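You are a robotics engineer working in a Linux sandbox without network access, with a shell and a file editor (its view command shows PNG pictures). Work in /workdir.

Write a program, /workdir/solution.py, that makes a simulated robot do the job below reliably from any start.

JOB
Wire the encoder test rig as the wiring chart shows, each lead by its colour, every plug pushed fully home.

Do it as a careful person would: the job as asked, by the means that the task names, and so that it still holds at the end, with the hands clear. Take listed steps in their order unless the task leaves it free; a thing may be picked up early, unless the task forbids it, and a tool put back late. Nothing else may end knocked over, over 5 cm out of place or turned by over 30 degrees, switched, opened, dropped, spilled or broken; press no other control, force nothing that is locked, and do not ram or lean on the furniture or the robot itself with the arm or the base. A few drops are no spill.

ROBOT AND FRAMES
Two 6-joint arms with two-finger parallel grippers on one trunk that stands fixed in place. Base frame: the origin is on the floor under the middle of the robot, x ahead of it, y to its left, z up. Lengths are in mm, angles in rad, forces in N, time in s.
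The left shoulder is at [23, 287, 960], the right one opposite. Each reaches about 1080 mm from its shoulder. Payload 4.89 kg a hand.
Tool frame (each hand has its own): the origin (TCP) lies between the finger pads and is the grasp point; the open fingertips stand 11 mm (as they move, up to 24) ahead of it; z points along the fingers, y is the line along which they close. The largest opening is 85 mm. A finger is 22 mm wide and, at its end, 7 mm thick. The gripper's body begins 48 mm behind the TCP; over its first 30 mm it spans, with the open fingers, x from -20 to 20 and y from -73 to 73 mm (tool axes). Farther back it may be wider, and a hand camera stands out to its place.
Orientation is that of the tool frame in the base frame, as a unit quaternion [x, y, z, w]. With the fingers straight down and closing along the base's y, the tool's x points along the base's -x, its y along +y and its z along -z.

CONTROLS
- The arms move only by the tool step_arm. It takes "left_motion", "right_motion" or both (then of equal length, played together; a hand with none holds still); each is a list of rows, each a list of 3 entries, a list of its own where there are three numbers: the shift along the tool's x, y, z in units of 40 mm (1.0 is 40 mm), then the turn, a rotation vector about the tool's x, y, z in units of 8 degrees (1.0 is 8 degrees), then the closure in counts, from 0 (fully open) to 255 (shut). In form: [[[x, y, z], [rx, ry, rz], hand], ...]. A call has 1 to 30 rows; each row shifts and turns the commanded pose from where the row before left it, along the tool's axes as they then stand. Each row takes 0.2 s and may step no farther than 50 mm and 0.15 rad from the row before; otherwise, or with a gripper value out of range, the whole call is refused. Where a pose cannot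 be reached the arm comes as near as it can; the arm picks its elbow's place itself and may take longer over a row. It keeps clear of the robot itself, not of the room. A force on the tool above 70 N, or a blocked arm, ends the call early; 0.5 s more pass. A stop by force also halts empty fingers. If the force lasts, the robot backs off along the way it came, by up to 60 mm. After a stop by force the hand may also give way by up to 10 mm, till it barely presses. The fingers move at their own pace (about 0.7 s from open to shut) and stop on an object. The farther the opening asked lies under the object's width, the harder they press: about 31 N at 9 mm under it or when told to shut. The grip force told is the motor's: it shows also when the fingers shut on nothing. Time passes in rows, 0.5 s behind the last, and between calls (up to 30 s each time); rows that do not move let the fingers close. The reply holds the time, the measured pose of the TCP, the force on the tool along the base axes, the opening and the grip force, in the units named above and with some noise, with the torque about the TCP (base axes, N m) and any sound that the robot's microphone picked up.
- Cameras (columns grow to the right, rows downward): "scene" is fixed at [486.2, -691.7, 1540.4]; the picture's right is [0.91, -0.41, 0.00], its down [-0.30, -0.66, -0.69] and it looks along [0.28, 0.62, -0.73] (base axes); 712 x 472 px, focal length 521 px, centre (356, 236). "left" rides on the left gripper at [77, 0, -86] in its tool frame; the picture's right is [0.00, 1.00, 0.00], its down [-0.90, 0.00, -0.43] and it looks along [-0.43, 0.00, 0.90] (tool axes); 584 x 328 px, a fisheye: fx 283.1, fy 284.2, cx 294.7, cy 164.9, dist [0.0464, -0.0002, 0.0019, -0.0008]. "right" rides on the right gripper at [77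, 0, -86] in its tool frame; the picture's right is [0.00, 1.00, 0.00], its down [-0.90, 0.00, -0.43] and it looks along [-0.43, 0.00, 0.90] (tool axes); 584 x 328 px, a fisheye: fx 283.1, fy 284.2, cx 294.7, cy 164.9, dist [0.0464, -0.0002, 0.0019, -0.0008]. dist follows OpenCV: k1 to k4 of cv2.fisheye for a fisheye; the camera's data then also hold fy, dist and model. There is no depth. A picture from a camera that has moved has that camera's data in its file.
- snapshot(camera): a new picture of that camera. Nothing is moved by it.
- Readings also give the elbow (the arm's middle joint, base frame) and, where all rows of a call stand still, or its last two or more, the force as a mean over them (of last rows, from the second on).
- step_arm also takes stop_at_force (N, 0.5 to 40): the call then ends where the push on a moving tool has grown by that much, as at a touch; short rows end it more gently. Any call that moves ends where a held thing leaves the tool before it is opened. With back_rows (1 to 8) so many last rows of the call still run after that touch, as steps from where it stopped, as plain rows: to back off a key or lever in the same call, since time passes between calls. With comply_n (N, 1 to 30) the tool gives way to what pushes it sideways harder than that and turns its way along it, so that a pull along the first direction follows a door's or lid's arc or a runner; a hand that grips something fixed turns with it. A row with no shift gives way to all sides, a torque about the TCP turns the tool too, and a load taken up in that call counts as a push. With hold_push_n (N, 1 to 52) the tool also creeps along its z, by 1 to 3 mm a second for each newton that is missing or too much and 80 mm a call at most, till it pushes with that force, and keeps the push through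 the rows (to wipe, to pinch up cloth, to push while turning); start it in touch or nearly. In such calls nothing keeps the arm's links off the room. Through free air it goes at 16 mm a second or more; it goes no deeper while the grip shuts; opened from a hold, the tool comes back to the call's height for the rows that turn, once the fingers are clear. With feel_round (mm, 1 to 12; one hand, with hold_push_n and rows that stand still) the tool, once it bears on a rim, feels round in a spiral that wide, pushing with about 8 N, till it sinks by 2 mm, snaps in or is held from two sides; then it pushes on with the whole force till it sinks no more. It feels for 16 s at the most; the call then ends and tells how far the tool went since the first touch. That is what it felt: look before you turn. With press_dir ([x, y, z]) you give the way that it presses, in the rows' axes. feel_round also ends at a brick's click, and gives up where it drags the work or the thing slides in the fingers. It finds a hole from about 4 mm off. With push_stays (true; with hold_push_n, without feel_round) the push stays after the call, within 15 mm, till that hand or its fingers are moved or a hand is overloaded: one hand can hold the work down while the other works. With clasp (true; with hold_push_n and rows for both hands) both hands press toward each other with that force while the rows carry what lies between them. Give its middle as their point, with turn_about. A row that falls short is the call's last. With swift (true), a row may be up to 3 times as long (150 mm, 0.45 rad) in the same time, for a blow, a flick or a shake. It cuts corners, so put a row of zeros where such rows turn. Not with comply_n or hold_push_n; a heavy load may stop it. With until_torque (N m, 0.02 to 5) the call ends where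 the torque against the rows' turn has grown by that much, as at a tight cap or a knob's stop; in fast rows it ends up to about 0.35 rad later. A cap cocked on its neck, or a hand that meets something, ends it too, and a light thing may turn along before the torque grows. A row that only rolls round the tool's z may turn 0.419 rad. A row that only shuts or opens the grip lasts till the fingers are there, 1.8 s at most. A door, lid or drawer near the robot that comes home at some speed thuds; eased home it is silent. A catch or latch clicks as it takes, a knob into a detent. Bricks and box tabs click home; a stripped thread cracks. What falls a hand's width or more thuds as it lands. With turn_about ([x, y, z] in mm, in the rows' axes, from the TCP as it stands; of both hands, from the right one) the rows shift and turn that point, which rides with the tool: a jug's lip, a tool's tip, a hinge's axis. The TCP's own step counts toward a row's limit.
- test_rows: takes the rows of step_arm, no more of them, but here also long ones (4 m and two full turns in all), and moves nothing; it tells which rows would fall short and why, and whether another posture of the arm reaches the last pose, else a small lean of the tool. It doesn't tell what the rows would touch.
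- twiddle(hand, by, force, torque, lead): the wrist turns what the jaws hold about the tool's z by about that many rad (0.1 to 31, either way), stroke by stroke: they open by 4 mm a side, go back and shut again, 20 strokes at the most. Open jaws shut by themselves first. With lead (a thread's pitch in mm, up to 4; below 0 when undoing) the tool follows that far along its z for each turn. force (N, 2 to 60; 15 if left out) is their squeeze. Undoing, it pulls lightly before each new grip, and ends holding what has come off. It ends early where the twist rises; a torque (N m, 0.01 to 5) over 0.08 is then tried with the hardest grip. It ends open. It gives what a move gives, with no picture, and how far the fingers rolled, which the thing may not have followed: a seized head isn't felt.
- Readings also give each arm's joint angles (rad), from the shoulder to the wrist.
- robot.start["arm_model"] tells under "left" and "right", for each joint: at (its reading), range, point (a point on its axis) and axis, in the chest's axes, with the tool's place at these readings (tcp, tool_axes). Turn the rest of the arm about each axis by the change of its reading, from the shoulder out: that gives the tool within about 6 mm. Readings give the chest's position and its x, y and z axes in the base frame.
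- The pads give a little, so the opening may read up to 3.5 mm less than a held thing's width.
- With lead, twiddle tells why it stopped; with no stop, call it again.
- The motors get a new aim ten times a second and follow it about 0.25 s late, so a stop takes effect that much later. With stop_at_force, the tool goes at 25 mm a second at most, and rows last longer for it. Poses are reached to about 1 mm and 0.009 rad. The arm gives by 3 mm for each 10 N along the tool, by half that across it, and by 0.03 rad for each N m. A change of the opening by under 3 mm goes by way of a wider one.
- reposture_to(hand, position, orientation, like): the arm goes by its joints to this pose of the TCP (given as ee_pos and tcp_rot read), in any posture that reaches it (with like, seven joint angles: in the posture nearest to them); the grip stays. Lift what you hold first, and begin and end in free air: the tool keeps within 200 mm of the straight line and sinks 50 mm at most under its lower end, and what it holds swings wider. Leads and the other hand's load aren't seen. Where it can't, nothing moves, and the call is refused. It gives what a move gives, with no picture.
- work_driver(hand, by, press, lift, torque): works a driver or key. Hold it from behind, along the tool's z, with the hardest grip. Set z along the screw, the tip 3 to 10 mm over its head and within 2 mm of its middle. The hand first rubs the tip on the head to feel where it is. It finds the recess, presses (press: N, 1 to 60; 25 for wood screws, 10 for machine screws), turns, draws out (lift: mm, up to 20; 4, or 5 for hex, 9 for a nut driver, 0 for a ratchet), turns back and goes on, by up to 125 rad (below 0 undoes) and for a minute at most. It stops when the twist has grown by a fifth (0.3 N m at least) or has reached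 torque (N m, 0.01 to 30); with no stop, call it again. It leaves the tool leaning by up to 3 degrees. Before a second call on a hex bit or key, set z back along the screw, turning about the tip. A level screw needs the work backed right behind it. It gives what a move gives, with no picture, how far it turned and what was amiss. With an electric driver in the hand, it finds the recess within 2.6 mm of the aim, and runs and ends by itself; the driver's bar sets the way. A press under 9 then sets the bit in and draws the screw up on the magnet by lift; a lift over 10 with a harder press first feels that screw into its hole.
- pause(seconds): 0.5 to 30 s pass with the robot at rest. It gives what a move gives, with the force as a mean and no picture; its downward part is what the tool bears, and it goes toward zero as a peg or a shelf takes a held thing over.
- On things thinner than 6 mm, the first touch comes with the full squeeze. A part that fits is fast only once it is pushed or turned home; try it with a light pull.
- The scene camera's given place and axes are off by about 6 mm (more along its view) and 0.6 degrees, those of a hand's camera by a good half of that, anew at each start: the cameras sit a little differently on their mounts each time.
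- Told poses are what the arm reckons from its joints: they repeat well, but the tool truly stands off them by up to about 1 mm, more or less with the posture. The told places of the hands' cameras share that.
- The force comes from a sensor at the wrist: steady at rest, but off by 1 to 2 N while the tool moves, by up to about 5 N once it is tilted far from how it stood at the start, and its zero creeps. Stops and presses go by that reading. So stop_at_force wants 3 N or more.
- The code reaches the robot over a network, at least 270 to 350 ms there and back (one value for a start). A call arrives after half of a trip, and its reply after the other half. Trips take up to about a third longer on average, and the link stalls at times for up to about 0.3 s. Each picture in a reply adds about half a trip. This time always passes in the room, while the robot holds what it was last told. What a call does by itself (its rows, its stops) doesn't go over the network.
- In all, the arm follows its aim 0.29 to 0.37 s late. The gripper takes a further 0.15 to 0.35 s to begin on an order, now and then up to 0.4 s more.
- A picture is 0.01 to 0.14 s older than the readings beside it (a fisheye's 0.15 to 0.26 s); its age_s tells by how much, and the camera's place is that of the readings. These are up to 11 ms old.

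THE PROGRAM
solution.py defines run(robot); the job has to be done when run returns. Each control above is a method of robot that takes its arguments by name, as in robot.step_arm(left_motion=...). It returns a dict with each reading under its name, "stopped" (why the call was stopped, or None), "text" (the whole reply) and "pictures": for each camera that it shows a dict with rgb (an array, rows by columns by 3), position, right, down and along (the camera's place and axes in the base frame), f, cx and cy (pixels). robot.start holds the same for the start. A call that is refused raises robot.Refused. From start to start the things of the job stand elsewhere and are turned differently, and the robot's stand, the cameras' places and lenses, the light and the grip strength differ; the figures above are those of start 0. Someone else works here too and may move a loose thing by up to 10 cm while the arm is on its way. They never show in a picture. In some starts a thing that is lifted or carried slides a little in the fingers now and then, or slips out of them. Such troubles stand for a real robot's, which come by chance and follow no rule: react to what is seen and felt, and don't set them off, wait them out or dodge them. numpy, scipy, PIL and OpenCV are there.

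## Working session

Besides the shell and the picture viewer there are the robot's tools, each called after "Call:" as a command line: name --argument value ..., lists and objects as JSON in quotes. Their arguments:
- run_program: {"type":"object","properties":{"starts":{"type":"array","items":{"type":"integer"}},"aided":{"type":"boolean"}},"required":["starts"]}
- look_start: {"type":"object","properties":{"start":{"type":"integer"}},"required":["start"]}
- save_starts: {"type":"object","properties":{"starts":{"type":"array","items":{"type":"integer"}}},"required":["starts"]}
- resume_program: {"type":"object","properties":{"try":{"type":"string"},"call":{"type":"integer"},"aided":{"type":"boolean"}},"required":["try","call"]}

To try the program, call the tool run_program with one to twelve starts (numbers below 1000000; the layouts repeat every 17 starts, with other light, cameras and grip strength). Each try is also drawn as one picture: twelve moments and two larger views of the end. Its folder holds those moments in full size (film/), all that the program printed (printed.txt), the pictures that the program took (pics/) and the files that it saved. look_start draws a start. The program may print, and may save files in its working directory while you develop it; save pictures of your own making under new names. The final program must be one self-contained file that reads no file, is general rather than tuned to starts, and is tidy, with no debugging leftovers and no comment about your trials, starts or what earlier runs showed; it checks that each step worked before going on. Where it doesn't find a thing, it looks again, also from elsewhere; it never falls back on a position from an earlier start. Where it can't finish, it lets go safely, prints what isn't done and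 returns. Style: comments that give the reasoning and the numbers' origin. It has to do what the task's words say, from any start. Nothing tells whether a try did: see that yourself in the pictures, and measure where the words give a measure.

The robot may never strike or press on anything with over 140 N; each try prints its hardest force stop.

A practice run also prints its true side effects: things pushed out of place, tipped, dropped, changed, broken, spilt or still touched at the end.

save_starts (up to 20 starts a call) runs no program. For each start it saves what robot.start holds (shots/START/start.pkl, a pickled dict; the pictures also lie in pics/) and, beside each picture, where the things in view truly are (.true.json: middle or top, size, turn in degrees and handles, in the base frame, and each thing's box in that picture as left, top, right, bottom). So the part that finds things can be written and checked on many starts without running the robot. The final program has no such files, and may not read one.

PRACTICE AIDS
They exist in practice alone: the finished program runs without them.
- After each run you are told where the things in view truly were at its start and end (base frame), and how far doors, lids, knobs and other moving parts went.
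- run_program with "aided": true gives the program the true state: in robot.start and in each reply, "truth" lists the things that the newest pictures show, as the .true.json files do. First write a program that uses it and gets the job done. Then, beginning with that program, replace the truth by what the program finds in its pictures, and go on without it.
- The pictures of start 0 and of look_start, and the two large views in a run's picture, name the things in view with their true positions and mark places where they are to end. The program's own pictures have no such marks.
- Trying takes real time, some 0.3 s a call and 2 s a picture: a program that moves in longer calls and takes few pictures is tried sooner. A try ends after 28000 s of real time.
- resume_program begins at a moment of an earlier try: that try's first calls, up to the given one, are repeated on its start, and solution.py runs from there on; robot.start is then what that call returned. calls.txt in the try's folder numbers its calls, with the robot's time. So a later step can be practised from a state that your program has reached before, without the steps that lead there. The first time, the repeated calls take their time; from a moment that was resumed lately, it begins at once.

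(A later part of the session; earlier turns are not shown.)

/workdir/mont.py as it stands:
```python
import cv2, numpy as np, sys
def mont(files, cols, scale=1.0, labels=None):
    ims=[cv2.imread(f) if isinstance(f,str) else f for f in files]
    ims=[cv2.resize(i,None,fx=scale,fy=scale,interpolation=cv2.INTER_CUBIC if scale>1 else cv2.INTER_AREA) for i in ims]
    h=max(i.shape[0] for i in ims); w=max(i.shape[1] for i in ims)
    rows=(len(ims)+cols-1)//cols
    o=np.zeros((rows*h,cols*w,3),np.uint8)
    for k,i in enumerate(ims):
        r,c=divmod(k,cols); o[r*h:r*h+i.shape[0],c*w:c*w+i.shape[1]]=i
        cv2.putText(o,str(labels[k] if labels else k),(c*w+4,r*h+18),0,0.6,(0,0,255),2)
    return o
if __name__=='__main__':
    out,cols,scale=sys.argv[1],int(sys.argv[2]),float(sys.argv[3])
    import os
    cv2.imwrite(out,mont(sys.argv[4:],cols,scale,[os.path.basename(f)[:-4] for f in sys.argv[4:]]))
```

View /workdir/v/a.png

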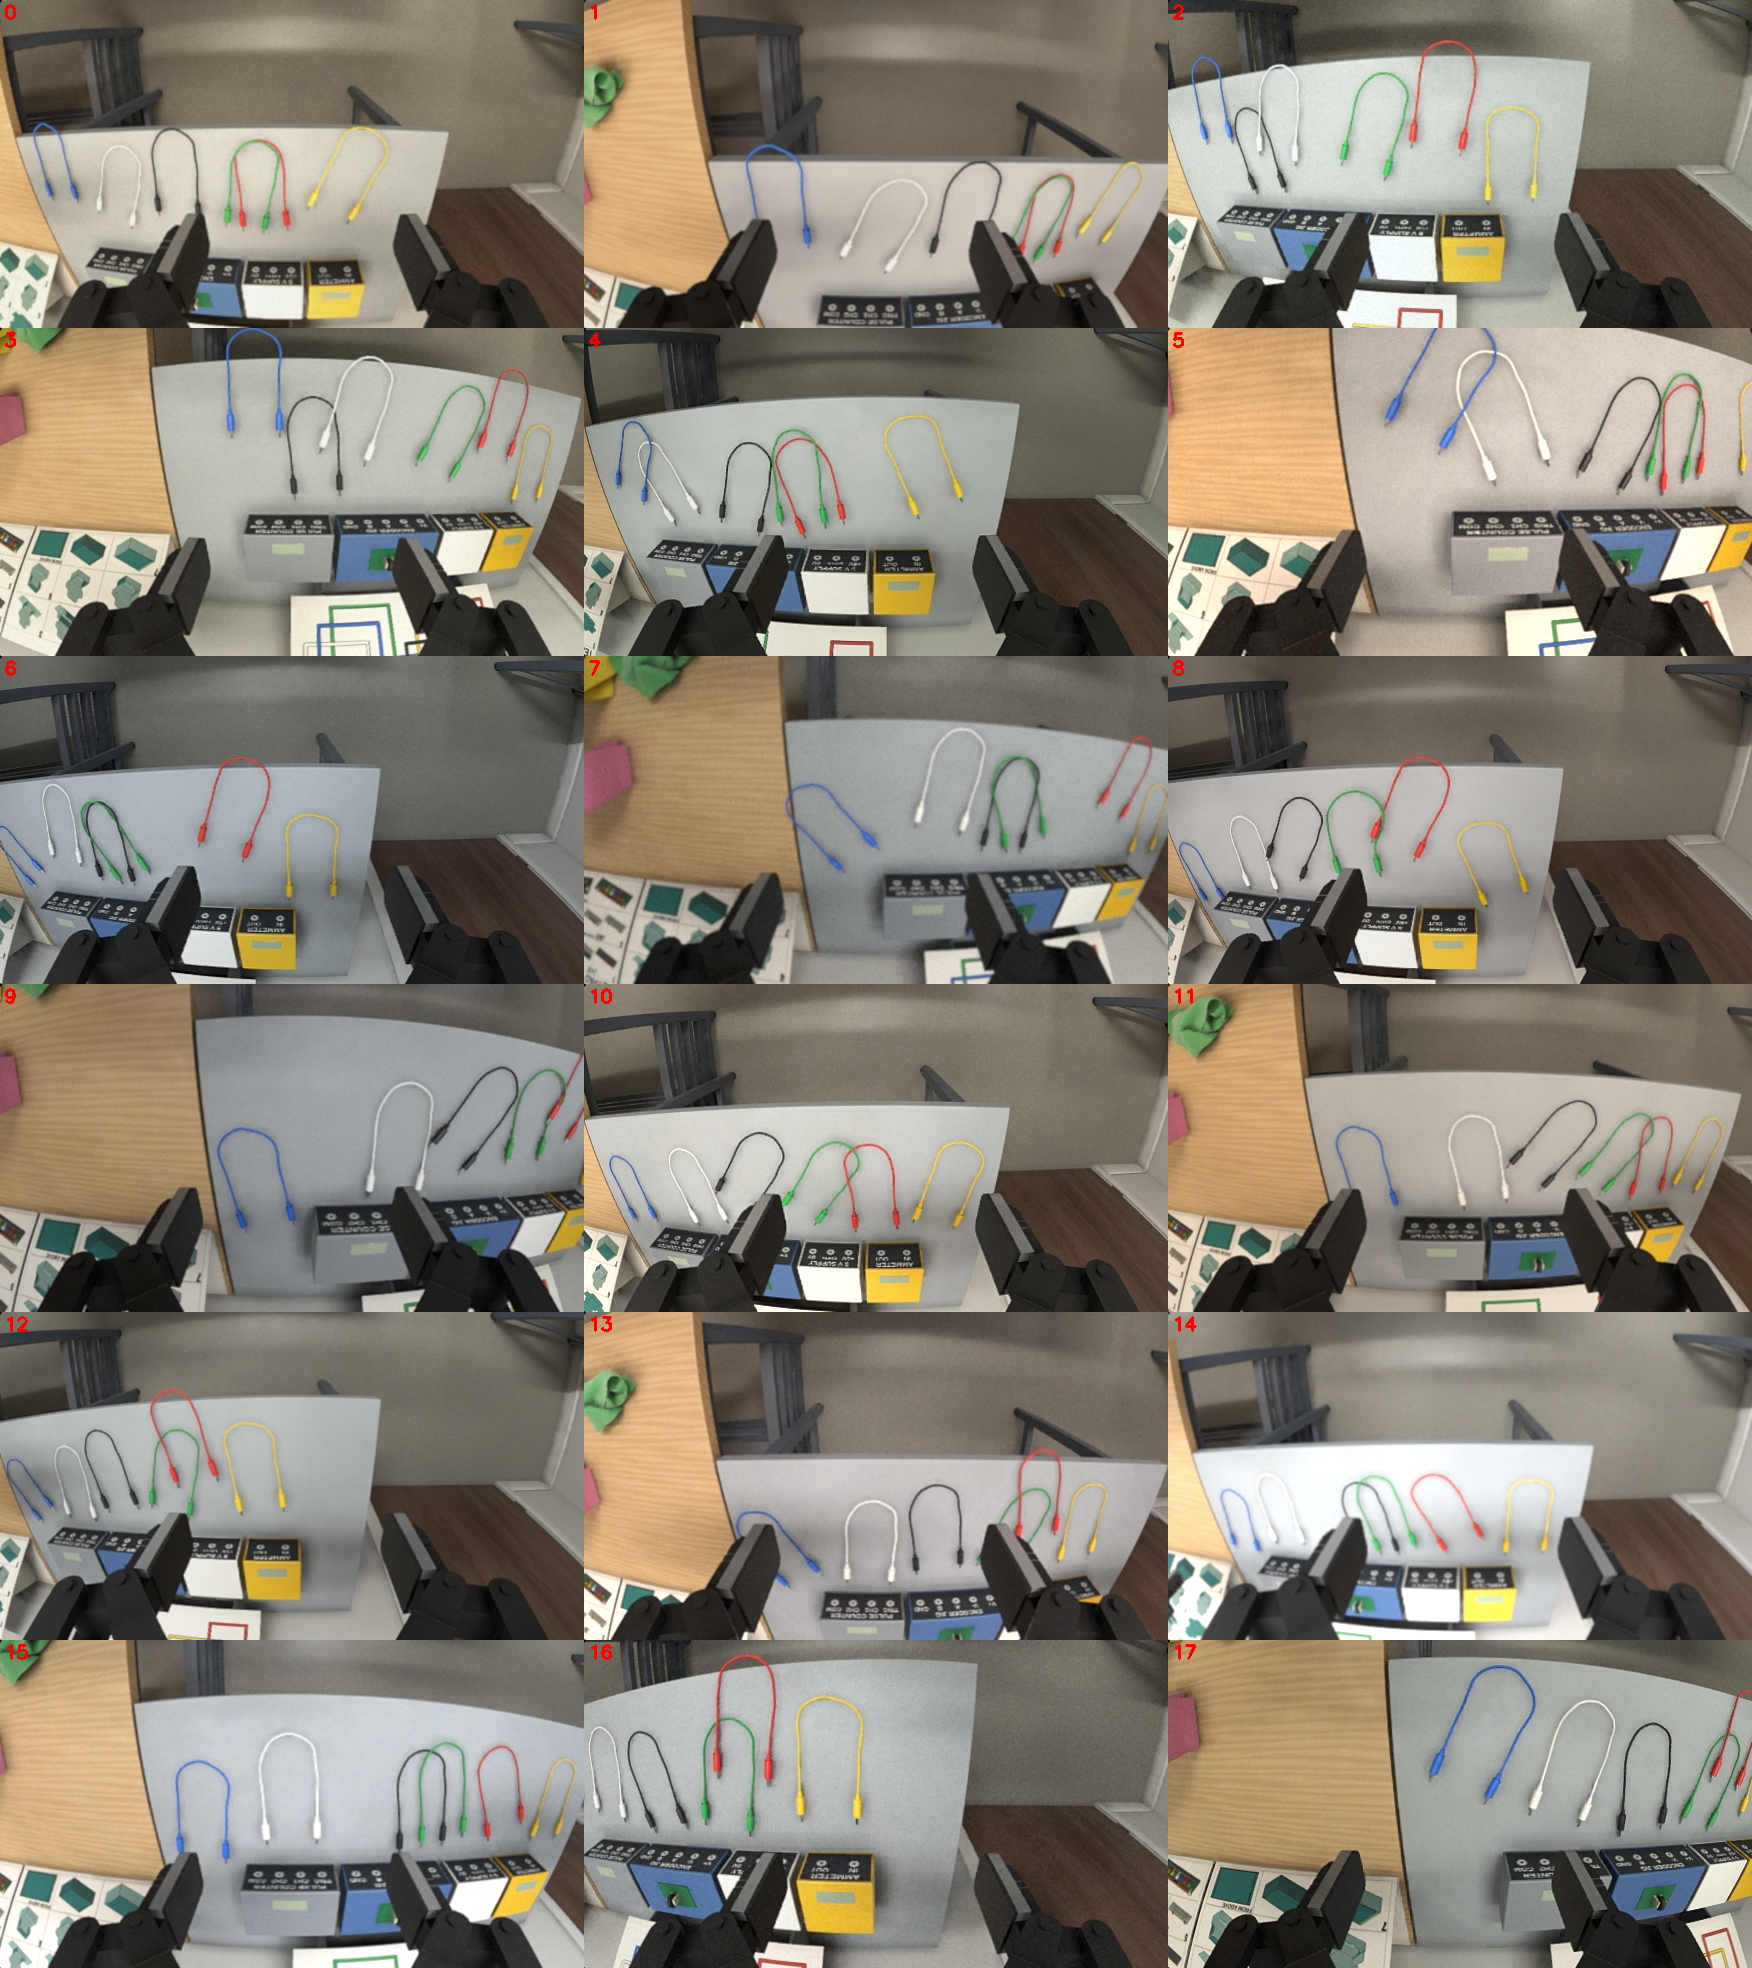

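```bash
cd /workdir; cat > lib0.py <<'E'
import numpy as np, cv2, pickle
from scipy.spatial.transform import Rotation as Rot
DOWN=np.diag([-1.,1,-1])
def hand_rot(yaw=0.,tilt=0.):
    return Rot.from_euler('z',yaw).as_matrix()@Rot.from_euler('y',-tilt).as_matrix()@DOWN
class Arm:
    def __init__(s,robot,side):
        s.r=robot; s.side=side; s.grip=0; s.take(robot.start)
    def take(s,rep):
        s.rep=rep
        s.p=np.array(rep[s.side+'_ee_pos'],float); s.R=Rot.from_quat(rep[s.side+'_tcp_rot']).as_matrix()
        s.F=np.array(rep[s.side+'_contact_force']); s.open=rep[s.side+'_opening']
    def rows(s,way,step=40,grip=None):
        p,R=s.p,s.R; rows=[]
        if grip is not None: s.grip=grip
        for q,S in way:
            q=np.array(q,float); S=R if S is None else S
            rv=Rot.from_matrix(R.T@S).as_rotvec()
            n=max(1,int(np.ceil(max(np.linalg.norm(q-p)/step,np.linalg.norm(rv)/0.13))))
            d=(q-p)/n
            for i in range(n):
                rows.append([(R.T@d/40).tolist(),(np.degrees(rv/n)/8).tolist(),int(s.grip)])
                R=R@Rot.from_rotvec(rv/n).as_matrix()
            p=q
        return rows
    def play(s,rows,**k):
        for i in range(0,len(rows),30):
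            rep=s.r.step_arm(**{s.side+'_motion':rows[i:i+30]},**k); s.take(rep)
            if rep['stopped']: break
        return rep
    def go(s,p,R=None,step=40,grip=None,still=0,**k):
        rows=s.rows([(p,R)],step,grip)+[[[0,0,0],[0,0,0],int(s.grip)]]*still
        rep=s.play(rows,**k)
        print('go',np.round(p,1),'->',s.p,'F',s.F,'open',s.open,'t',rep['time'],rep['stopped'],list(rep['pictures']))
        return rep
E
cat > e1.py <<'E'
def run(robot):
    import time
    A=Arm(robot,'right'); L=Arm(robot,'left')
    L.go([500,450,1100],DOWN)
    r=A.go([760,-60,950],DOWN,still=2)
    print(r['text']); print(r.keys())
    r=robot.snapshot(camera='right'); print(r['text']); print(r.keys())
    for y in [-200,-60,80,200]:
        A.go([800,y,830],hand_rot(0,0.35),still=2)
        r=robot.snapshot(camera='right')
    A.go([800,-60,1000],hand_rot(0,0.9),still=2)
    r=robot.snapshot(camera='right')
    print(r.get('truth'))
    for g in [100,150,180,200,220,255]:
        A.go(A.p,None,grip=g,still=4)
E
cat lib0.py e1.py > solution.py
```

```text
(no output)
```

Call:
run_program --starts '[0]' --aided true

```text
start 0: the program ran to its end; ended at 35 s after 19 calls; force stops 0; side effects: none; picture: runs/002_start0/film.png
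truly, at the start (base frame, mm): yellow test lead middle [660.0, 254.0, 742.0]; yellow test plug middle [767.0, 256.0, 746.0], turned -112.0 degrees; yellow test plug middle [736.0, 178.0, 746.0], turned -112.0 degrees; red test lead middle [684.0, 86.0, 742.0]; red test plug middle [781.0, 131.0, 746.0], turned -85.0 degrees; red test plug middle [784.0, 47.0, 746.0], turned -91.0 degrees; green test lead middle [686.0, 75.0, 744.0]; green test plug middle [791.0, 91.0, 746.0], turned -102.0 degrees; green test plug middle [776.0, 19.0, 746.0], turned -102.0 degrees; black test lead middle [663.0, -69.0, 742.0]; black test plug middle [766.0, -38.0, 746.0], turned -96.0 degrees; black test plug middle [757.0, -121.0, 746.0], turned -96.0 degrees; white test lead middle [690.0, -191.0, 742.0]; white test plug middle [797.0, -193.0, 746.0], turned -114.0 degrees; white test plug middle [763.0, -269.0, 746.0], turned -114.0 degrees; blue test lead middle [638.0, -371.0, 742.0]
truly, at the end (base frame, mm): yellow test lead middle [660.0, 254.0, 742.0]; yellow test plug middle [767.0, 256.0, 746.0], turned -112.0 degrees; yellow test plug middle [736.0, 178.0, 746.0], turned -112.0 degrees; red test lead middle [684.0, 86.0, 742.0]; red test plug middle [781.0, 131.0, 746.0], turned -85.0 degrees; red test plug middle [784.0, 47.0, 746.0], turned -91.0 degrees; green test lead middle [686.0, 75.0, 744.0]; green test plug middle [791.0, 91.0, 746.0], turned -102.0 degrees; green test plug middle [776.0, 19.0, 746.0], turned -102.0 degrees; black test lead middle [663.0, -69.0, 742.0]; black test plug middle [766.0, -38.0, 746.0], turned -96.0 degrees; black test plug middle [757.0, -121.0, 746.0], turned -96.0 degrees; white test lead middle [690.0, -191.0, 742.0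]; white test plug middle [797.0, -193.0, 746.0], turned -114.0 degrees; white test plug middle [763.0, -269.0, 746.0], turned -114.0 degrees; blue test lead middle [638.0, -371.0, 742.0]
, 'top_z': 746.0}, {'name': 'red test plug', 'centre': [781.0, 131.0, 746.0], 'size': [12.0, 12.0, 51.0], 'yaw': -85.0, 'tilt': 90, 'foot_top_z': [740.0, 752.0]}, {'name': 'red test plug', 'centre': [784.0, 47.0, 746.0], 'size': [12.0, 12.0, 51.0], 'yaw': -91.0, 'tilt': 90, 'foot_top_z': [740.0, 752.0]}, {'name': 'green test lead', 'centre': [686.0, 75.0, 744.0], 'corners': [[631.0, 63.0, 746.0], [753.0, 24.0, 746.0], [768.0, 95.0, 746.0], [645.0, 113.0, 743.0]], 'top_z': 746.0}, {'name': 'green test plug', 'centre': [791.0, 91.0, 746.0], 'size': [12.0, 12.0, 51.0], 'yaw': -102.0, 'tilt': 90, 'foot_top_z': [739.0, 753.0]}, {'name': 'green test plug', 'centre': [776.0, 19.0, 746.0], 'size': [12.0, 12.0, 51.0], 'yaw': -102.0, 'tilt': 90, 'foot_top_z': [739.0, 753.0]}, {'name': 'black test lead', 'centre': [663.0, -69.0, 742.0], 'corners': [[612.0, -89.0, 742.0], [734.0, -119.0, 746.0], [743.0, -35.0, 746.0], [619.0, -34.0, 742.0]], 'top_z': 746.0}, {'name': 'black test plug', 'centre': [766.0, -38.0, 746.0], 'size': [12.0, 12.0, 51.0], 'yaw': -96.0, 'tilt': 90, 'foot_top_z': [740.0, 752.0]}, {'name': 'black test plug', 'centre': [757.0, -121.0, 746.0], 'size': [12.0, 12.0, 51.0], 'yaw': -96.0, 'tilt': 90, 'foot_top_z': [740.0, 752.0]}, {'name': 'white test lead', 'centre': [690.0, -191.0, 742.0], 'corners': [[635.0, -194.0, 742.0], [742.0, -260.0, 746.0], [776.0, -183.0, 746.0], [659.0, -144.0, 742.0]], 'top_z': 746.0}, {'name': 'white test plug', 'centre': [797.0, -193.0, 746.0], 'size': [12.0, 12.0, 51.0], 'yaw': -114.0, 'tilt': 90, 'foot_top_z': [740.0, 752.0]}, {'name': 'white test plug',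 'centre': [763.0, -269.0, 746.0], 'size': [12.0, 12.0, 51.0], 'yaw': -114.0, 'tilt': 90, 'foot_top_z': [740.0, 752.0]}, {'name': 'blue test lead', 'centre': [638.0, -371.0, 742.0], 'corners': [[590.0, -401.0, 741.0], [712.0, -415.0, 746.0], [714.0, -331.0, 746.0], [598.0, -335.0, 742.0]], 'top_z': 746.0}]
go [ 799.5  -60.4 1000.4] -> [ 799.6  -60.2 1000.3] F [ 0.5 -0.9 -1.1] open 52.4 t 22.5 None []
go [ 799.6  -60.2 1000.3] -> [ 799.6  -60.2 1000.3] F [ 0.5 -1.1 -1.3] open 35.4 t 25.0 None []
go [ 799.6  -60.2 1000.3] -> [ 799.6  -60.2 1000.3] F [ 0.6 -0.6 -1. ] open 25.2 t 27.4 None []
go [ 799.6  -60.2 1000.3] -> [ 799.6  -60.2 1000.3] F [ 0.3 -1.2 -1.1] open 18.4 t 29.8 None []
go [ 799.6  -60.2 1000.3] -> [ 799.6  -60.2 1000.3] F [ 0.9 -0.7 -1.2] open 11.2 t 32.0 None []
go [ 799.6  -60.2 1000.3] -> [ 799.6  -60.2 1000.3] F [ 0.8 -0.9 -1.2] open 0.0 t 34.4 None []
```

```bash
cd /workdir; ls runs/002_start0 runs/002_start0/pics; cut -c1-300 runs/002_start0/printed.txt | head -70; cat runs/002_start0/calls.txt | cut -c1-200 | head; python3 mont.py v/a.png 2 1.5 runs/002_start0/pics/*right.png
```

```text
runs/002_start0:
calls.txt
film
film.png
pics
printed.txt
solution.py

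runs/002_start0/pics:
000_left.json
000_left.png
000_right.json
000_right.png
000_scene.json
000_scene.png
004_right.json
004_right.png
006_right.json
006_right.png
009_right.json
009_right.png
011_right.json
011_right.png
014_right.json
014_right.png
016_right.json
016_right.png
go [ 500  450 1100] -> [ 499.5  450.1 1100.2] F [ 0.2 -0.4  0.5] open 85.3 t 2.4 None []
go [760 -60 950] -> [759.8 -60.4 949.9] F [-0.2  0.6 -0.2] open 85.3 t 5.4 None []
time: 5.4
left_ee_pos: [499.9, 449.8, 1100.0]
left_tcp_rot: [0.0, 1.0, 0.0, 0.0]
left_contact_force: [0.0, 0.5, -0.4]
left_mean force: [0.1, 0.02, -0.15]
left_moment: [-0.04, 0.03, -0.02]
left_opening: 85.3
left_finger_force: 0.1
left_joint angles: [-0.377, -0.166, 0.0, 1.833, 1.667, 1.571, -0.377]
left_elbow: [-3.0, 388.0, 1378.9]
right_ee_pos: [759.8, -60.4, 949.9]
right_tcp_rot: [-0.001, 1.0, 0.0, 0.0]
right_contact_force: [-0.2, 0.6, -0.2]
right_mean force: [0.56, 0.61, 0.02]
right_moment: [-0.08, -0.02, -0.01]
right_opening: 85.3
right_finger_force: 0.1
right_joint angles: [0.304, 0.754, 0.0, 1.018, 1.772, 1.571, 0.302]
right_elbow: [335.9, -326.0, 1270.1]
right joints allow a turn about the tool's z of: [2.618, -3.316]
chest position: [0.1, 0.1, 960.3]
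chest axes: [[1.0, 0.0001, 0.0], [-0.0001, 1.0, 0.0], [0.0, 0.0, 1.0]]
dict_keys(['stopped', 'text', 'time', 'left_ee_pos', 'left_tcp_rot', 'left_contact_force', 'left_mean force', 'left_moment', 'left_opening', 'left_finger_force', 'left_joint angles', 'left_elbow', 'right_ee_pos', 'right_tcp_rot', 'right_contact_force', 'right_mean force', 'right_moment', 'right_open
taken
dict_keys(['stopped', 'text', 'taken', 'truth', 'pictures'])
go [ 800 -200  830] -> [ 800.1 -200.2  830.4] F [ 0.  -0.7 -0.3] open 85.3 t 8.2 None []
go [800 -60 830] -> [800.6 -58.9 830. ] F [ 0.4 -0.5 -0.2] open 85.3 t 10.8 None []
go [800  80 830] -> [799.8  79.7 830.1] F [-0.1  0.1 -0.2] open 85.3 t 13.4 None []
go [800 200 830] -> [800.3 200.  830.1] F [-0.1 -0.6 -0.7] open 85.3 t 16.1 None []
go [ 800  -60 1000] -> [ 799.5  -60.4 1000.4] F [ 0.6 -0.6 -1. ] open 85.3 t 19.5 None []
[{'name': 'yellow test lead', 'centre': [660.0, 254.0, 742.0], 'corners': [[605.0, 239.0, 742.0], [714.0, 187.0, 746.0], [746.0, 265.0, 746.0], [635.0, 302.0, 742.0]], 'top_z': 746.0}, {'name': 'yellow test plug', 'centre': [767.0, 256.0, 746.0], 'size': [12.0, 12.0, 51.0], 'yaw': -112.0, 'tilt': 90
go [ 799.5  -60.4 1000.4] -> [ 799.6  -60.2 1000.3] F [ 0.5 -0.9 -1.1] open 52.4 t 22.5 None []
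go [ 799.6  -60.2 1000.3] -> [ 799.6  -60.2 1000.3] F [ 0.5 -1.1 -1.3] open 35.4 t 25.0 None []
go [ 799.6  -60.2 1000.3] -> [ 799.6  -60.2 1000.3] F [ 0.6 -0.6 -1. ] open 25.2 t 27.4 None []
go [ 799.6  -60.2 1000.3] -> [ 799.6  -60.2 1000.3] F [ 0.3 -1.2 -1.1] open 18.4 t 29.8 None []
go [ 799.6  -60.2 1000.3] -> [ 799.6  -60.2 1000.3] F [ 0.9 -0.7 -1.2] open 11.2 t 32.0 None []
go [ 799.6  -60.2 1000.3] -> [ 799.6  -60.2 1000.3] F [ 0.8 -0.9 -1.2] open 0.0 t 34.4 None []
1 2.4 s step_arm
2 5.4 s step_arm
3 5.7 s snapshot
4 8.2 s step_arm
5 8.6 s snapshot
6 10.8 s step_arm
7 11.2 s snapshot
8 13.4 s step_arm
9 13.8 s snapshot
10 16.1 s step_arm
```

View /workdir/v/a.png

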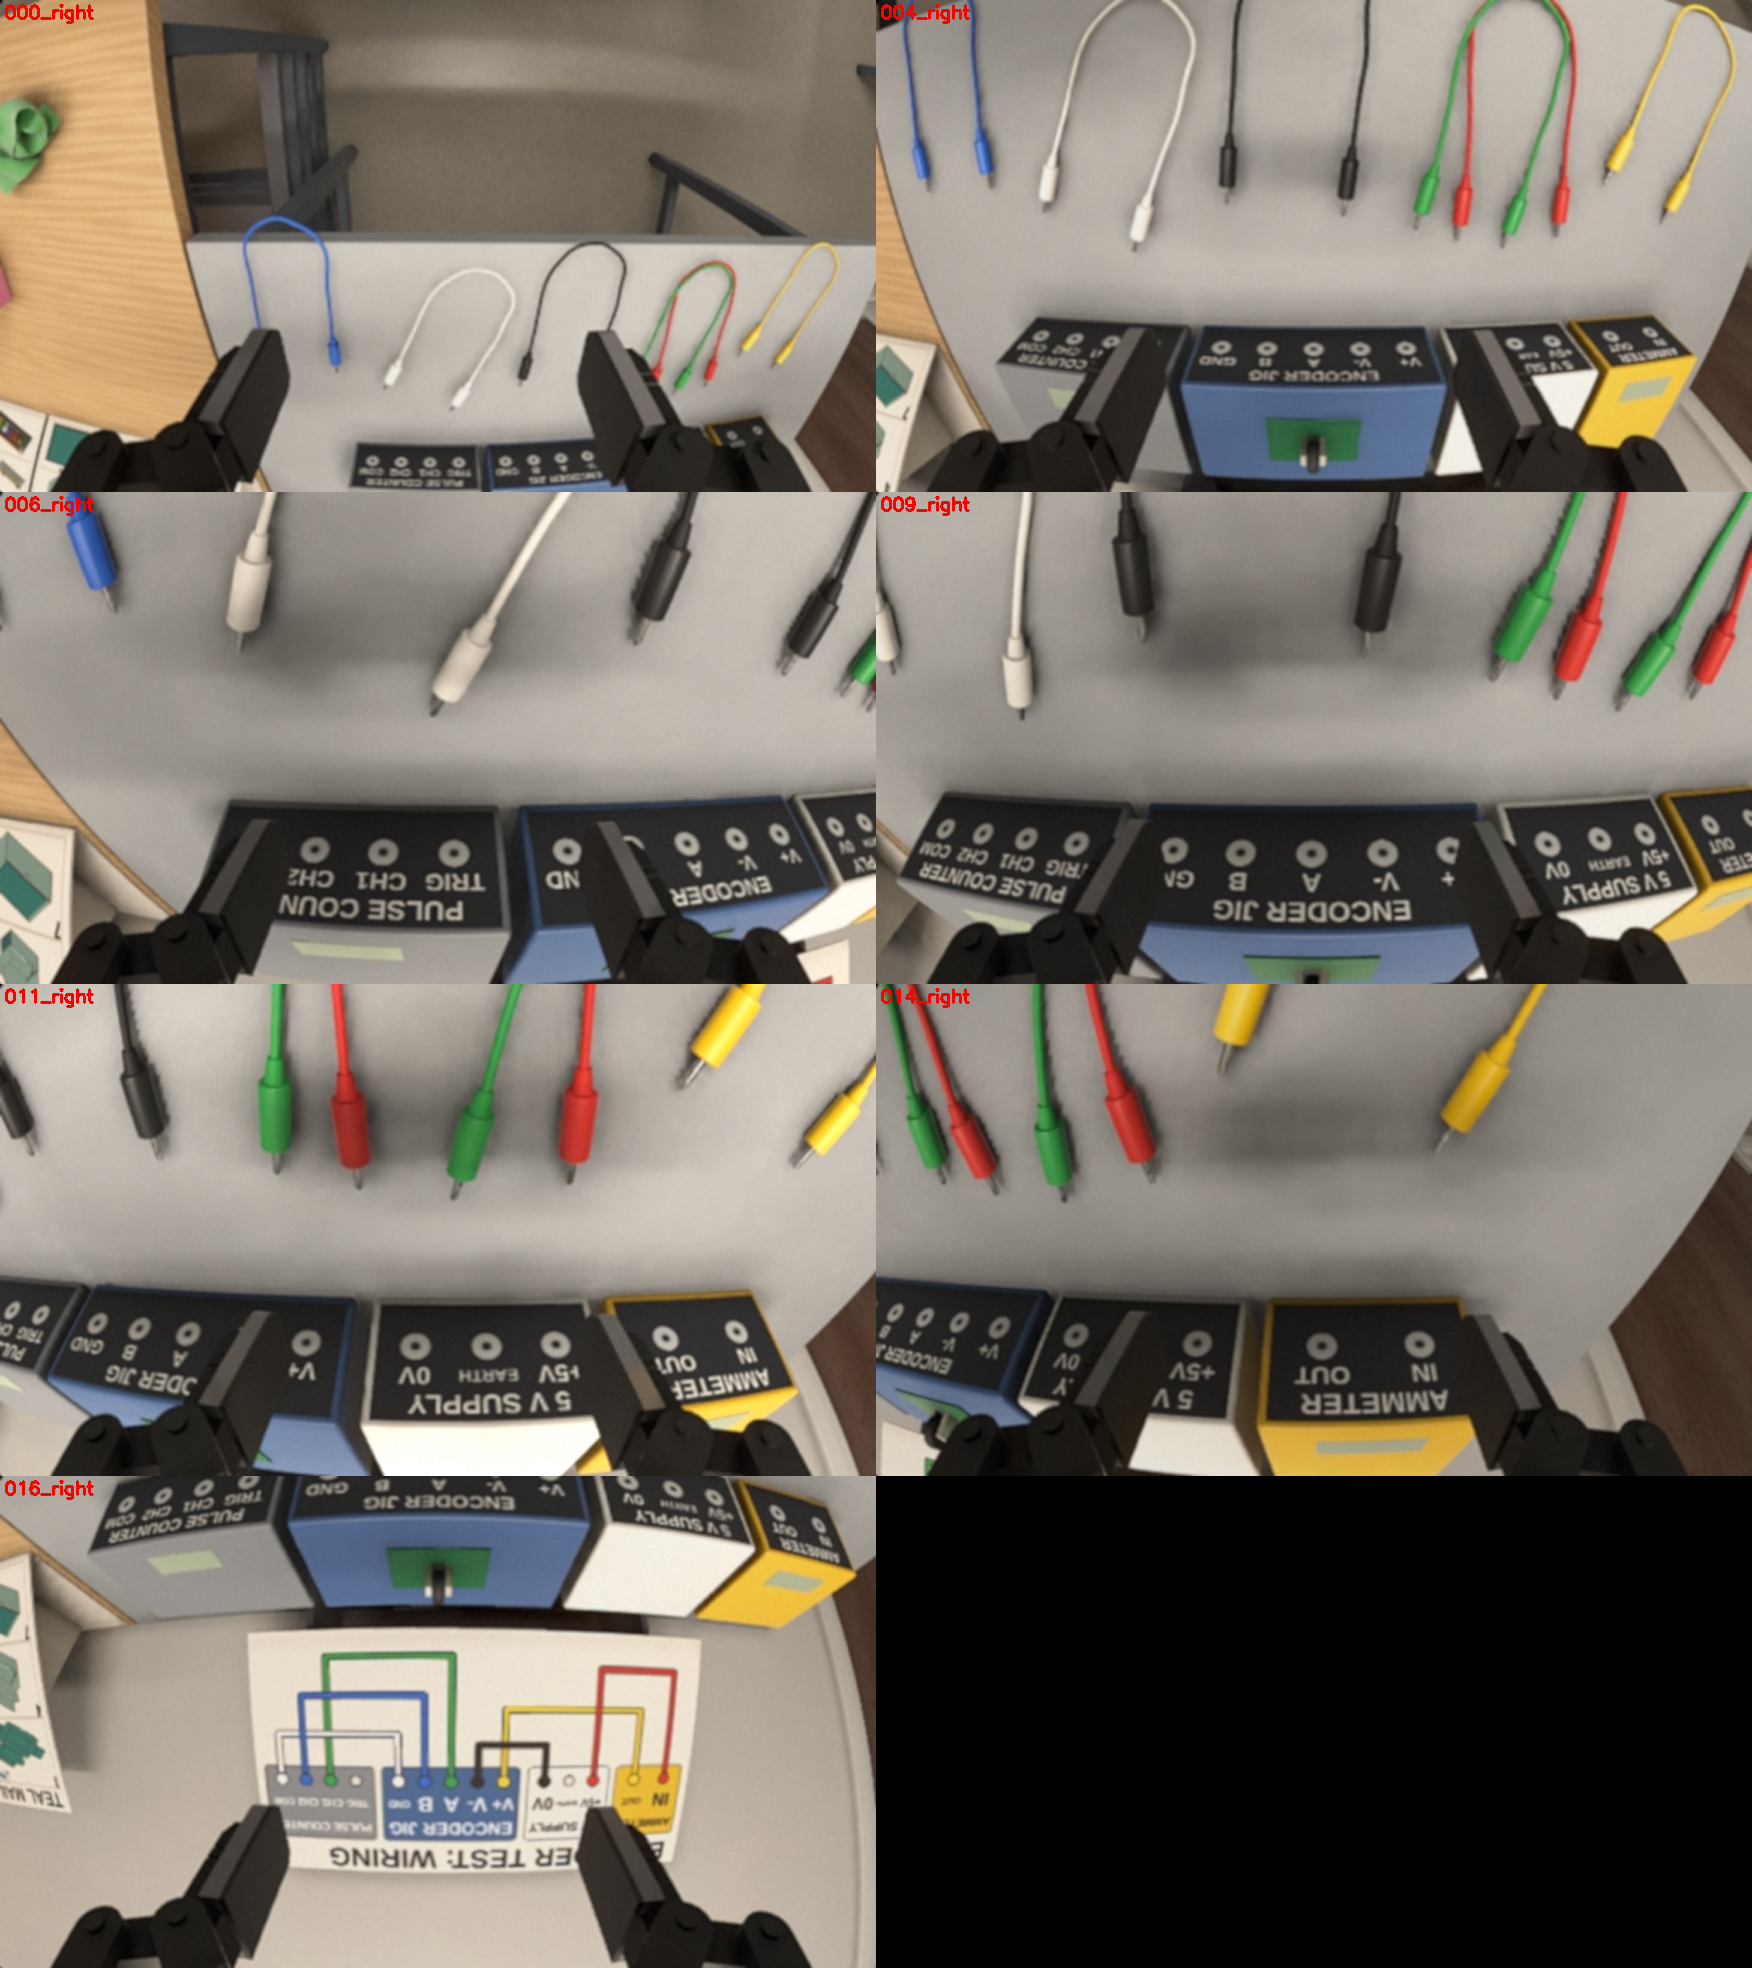

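```bash
cd /workdir; cat > cam0.py <<'E'
import numpy as np, cv2, json
class View:
    def __init__(s,pic):
        s.rgb=pic['rgb']; s.c=np.array(pic['position'],float)
        M=np.array([pic['right'],pic['down'],pic['along']],float).T
        u,_,vt=np.linalg.svd(M); s.R=u@vt
        s.f=np.array([pic['f'],pic.get('fy',pic['f'])]); s.pp=np.array([pic['cx'],pic['cy']]); s.k=pic.get('dist')
    def proj(s,P):
        q=(np.asarray(P,float)-s.c)@s.R
        if s.k is None: return q[...,:2]/q[...,2:]*s.f+s.pp
        r=np.hypot(q[...,0],q[...,1]); t=np.arctan2(r,q[...,2]); t2=t*t;k=s.k
        d=t*(1+t2*(k[0]+t2*(k[1]+t2*(k[2]+t2*k[3]))))
        return q[...,:2]*(d/np.maximum(r,1e-9))[...,None]*s.f+s.pp
    def ray(s,uv):
        m=(np.asarray(uv,float)-s.pp)/s.f
        if s.k is None: v=np.concatenate([m,np.ones_like(m[...,:1])],-1); return v@s.R.T
        d=np.maximum(np.linalg.norm(m,axis=-1),1e-9); t=d.copy();k=s.k
        for _ in range(8):
            t2=t*t; t=d/(1+t2*(k[0]+t2*(k[1]+t2*(k[2]+t2*k[3]))))
        return np.concatenate([m*(np.sin(t)/d)[...,None],np.cos(t)[...,None]],-1)@s.R.T
    def hit(s,uv,axis,val):
        r=s.ray(uv); return s.c+r*((val-s.c[axis])/r[...,axis])[...,None]
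def load(f):
    p=json.load(open(f+'.json')); p['rgb']=cv2.imread(f+'.png')[...,::-1].copy(); return p
def warp(v,P):
    uv=v.proj(P).astype(np.float32); return cv2.remap(v.rgb,uv[...,0],uv[...,1],cv2.INTER_CUBIC)
def tri(vs,uvs):
    A=np.zeros((3,3));b=np.zeros(3)
    for v,uv in zip(vs,uvs):
        r=v.ray(uv); r/=np.linalg.norm(r); M=np.eye(3)-np.outer(r,r); A+=M;b+=M@v.c
    return np.linalg.solve(A,b)
E
cat > t1.py <<'E'
from cam0 import *
V={n:View(load(f'runs/002_start0/pics/{n:03d}_right')) for n in [4,6,9,11,14,16]}
# socket A in views 4, 9, 6, 11
print(tri([V[4],V[9],V[6],V[11]],[((1313-876)/1.5,348/1.5),((1311-876)/1.5,(853-492)/1.5),(686/1.5,(843-492)/1.5),(188/1.5,(1333-984)/1.5)]))
X=tri([V[4],V[9],V[6],V[11]],[((1313-876)/1.5,348/1.5),((1311-876)/1.5,(853-492)/1.5),(686/1.5,(843-492)/1.5),(188/1.5,(1333-984)/1.5)])[0]
ys=np.arange(260,-320,-1/3); zs=np.arange(815,730,-1/3)
Y,Z=np.meshgrid(ys,zs); P=np.stack([np.full_like(Y,X),Y,Z],-1)
o=np.vstack([warp(V[n],P) for n in [4,6,9,11,14]])
for i,y in enumerate(range(260,-320,-20)): cv2.putText(o,str(y),(i*60,12),0,0.4,(255,0,0)); o[15:22,i*60]=(255,0,0)
cv2.imwrite('v/a.png',o[...,::-1])
E
python3 t1.py
```

```text
[889.44103874 -64.17347578 777.79305133]
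```

View /workdir/v/a.png

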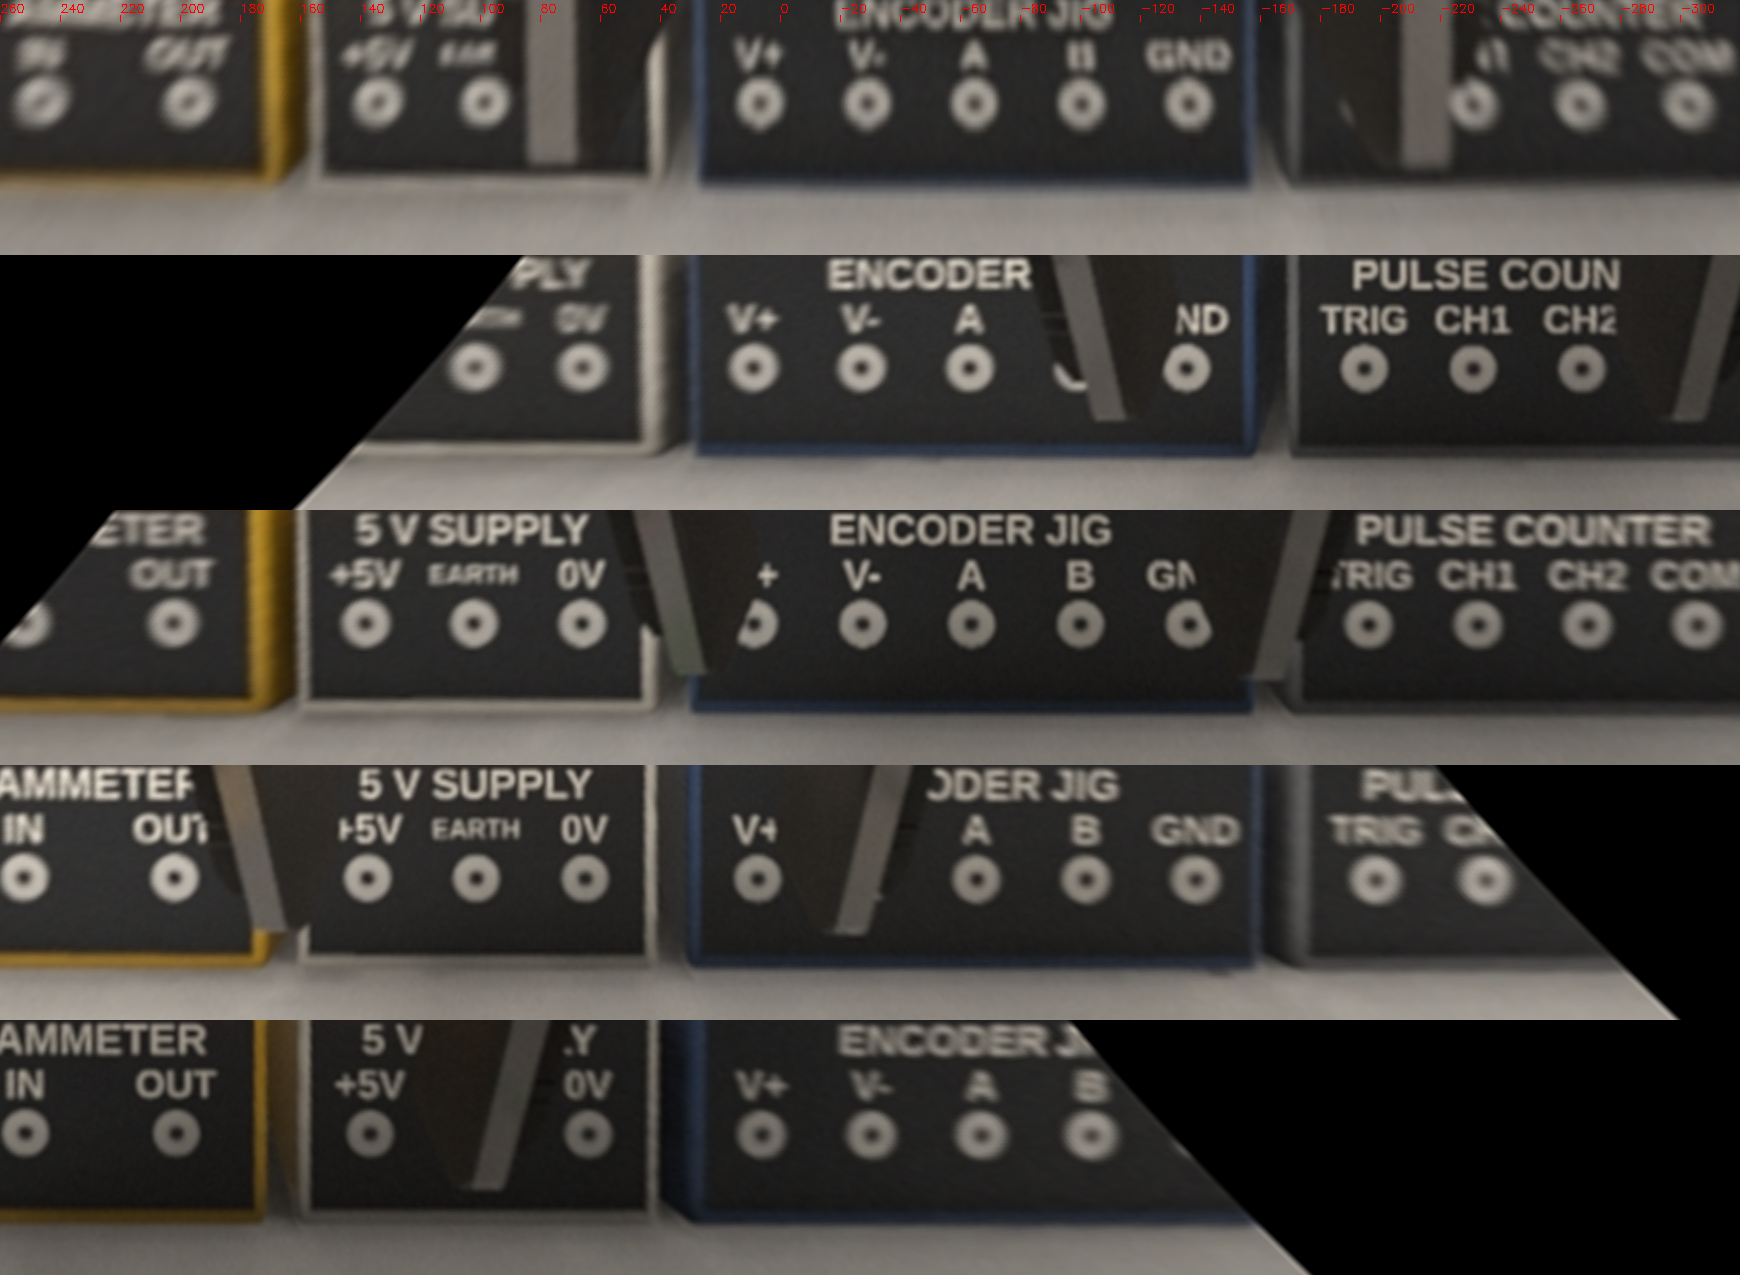

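```bash
cd /workdir; cat > rig0.py <<'E'
from scipy.optimize import least_squares
from scipy.spatial.transform import Rotation as Rot
OFF=-np.cumsum([0,50,64,36,36,58,36,36,36,36,60,36,36,36.]); OFF-=OFF.mean()
def ring_template(res,half):
    g=np.arange(-half,half+res/2,res); r=np.hypot(*np.meshgrid(g,g))
    t=np.clip((8-r)/res+.5,0,1)*np.clip((r-2.5)/res+.5,0,1)
    return cv2.GaussianBlur(t.astype(np.float32),(0,0),1.0/res)
def gray(im): return im.astype(np.float32).mean(-1)
def sweep(views):
    best=[]
    T=ring_template(2,12)
    ys=np.arange(-520,520,2.); zs=np.arange(775-22,775+22.1,2.)
    Y,Z=np.meshgrid(ys,zs); k=np.round(OFF/2).astype(int); k-=k.min()
    for X in np.arange(650,1050,6.):
        P=np.stack([np.full_like(Y,X),Y,Z],-1)
        m=np.max([cv2.matchTemplate(gray(warp(v,P))+np.random.rand(*Y.shape).astype(np.float32),T,cv2.TM_CCOEFF_NORMED) for v in views],0)
        m=cv2.dilate(m,np.ones((3,3)))
        n=m.shape[1]-k.max(); s=np.mean([m[:,i:i+n] for i in k],0)
        r,c=np.unravel_index(s.argmax(),s.shape)
        best.append((s[r,c],X,ys[c+6]-OFF.min(),zs[r+6]))
    return max(best)
def find_ring(v,P,search=8):
    res=.5; T=ring_template(res,10.5)
    g=np.arange(-10.5-search,10.5+search+res/2,res); Y,Z=np.meshgrid(g,g)
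    Q=P+np.stack([0*Y,Y,Z],-1)
    uv=v.proj(P)
    if not(12<uv[0]<572 and 10<uv[1]<318): return None
    m=cv2.matchTemplate(gray(warp(v,Q)),T,cv2.TM_CCOEFF_NORMED)
    r,c=np.unravel_index(m.argmax(),m.shape)
    if not(0<r<m.shape[0]-1 and 0<c<m.shape[1]-1): return None
    sub=lambda a,b,d:0.5*(a-d)/(a-2*b+d)
    q=P+np.array([0,(c+sub(*m[r,c-1:c+2]))*res-search,(r+sub(*m[r-1:r+2,c]))*res-search])
    return v.proj(q),m[r,c]
E
cat > e2.py <<'E'
def run(robot):
    A={s:Arm(robot,s) for s in ['left','right']}; log=[]
    def snap(s,tag):
        p=robot.snapshot(camera=s); a=A[s]
        log.append(dict(side=s,tag=tag,pic=p['pictures'][s],p=a.p,R=a.R,truth=p.get('truth'),joints=a.rep[s+'_joint angles']))
        return View(p['pictures'][s])
    vs=[]
    for s,sg in [('left',1),('right',-1)]:
        A[s].go([600,sg*200,1000],hand_rot(0,.35),still=2); vs.append(snap(s,'over'))
    sc,X,Y,Z=sweep(vs); print('rig',sc,X,Y,Z)
    for s,sg,o in [('left',1,'right'),('right',-1,'left')]:
        A[o].take(A[s].rep if A[s].rep['time']>A[o].rep['time'] else A[o].rep)
        A[o].go([520,-sg*450,1050],DOWN)
        a=A[s]; y=Y+sg*130
        for dx,dy,z,yaw,tilt in [(-150,0,900,0,.3),(-70,sg*80,840,0,.26),(-70,0,840,0,.26),(-70,-sg*90,840,0,.26),(-70,0,840,.7,.26),(-70,0,840,-.7,.26),(-90,0,850,0,.7),(-80,0,850,0,-.1)]:
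            a.go([X+dx,y+dy,z],hand_rot(yaw,tilt),still=2); snap(s,'cal')
        for yy in [Y+sg*330,Y+sg*110]:
            a.go([X-150,yy,940],hand_rot(0,0),still=2); snap(s,'top')
        if s=='right':
            a.go([X-90,Y-30,1000],hand_rot(0,.9),still=2); snap(s,'chart')
    pickle.dump(log,open('log.pkl','wb'))
E
cat lib0.py cam0.py rig0.py e2.py > solution.py
```

```text
(no output)
```

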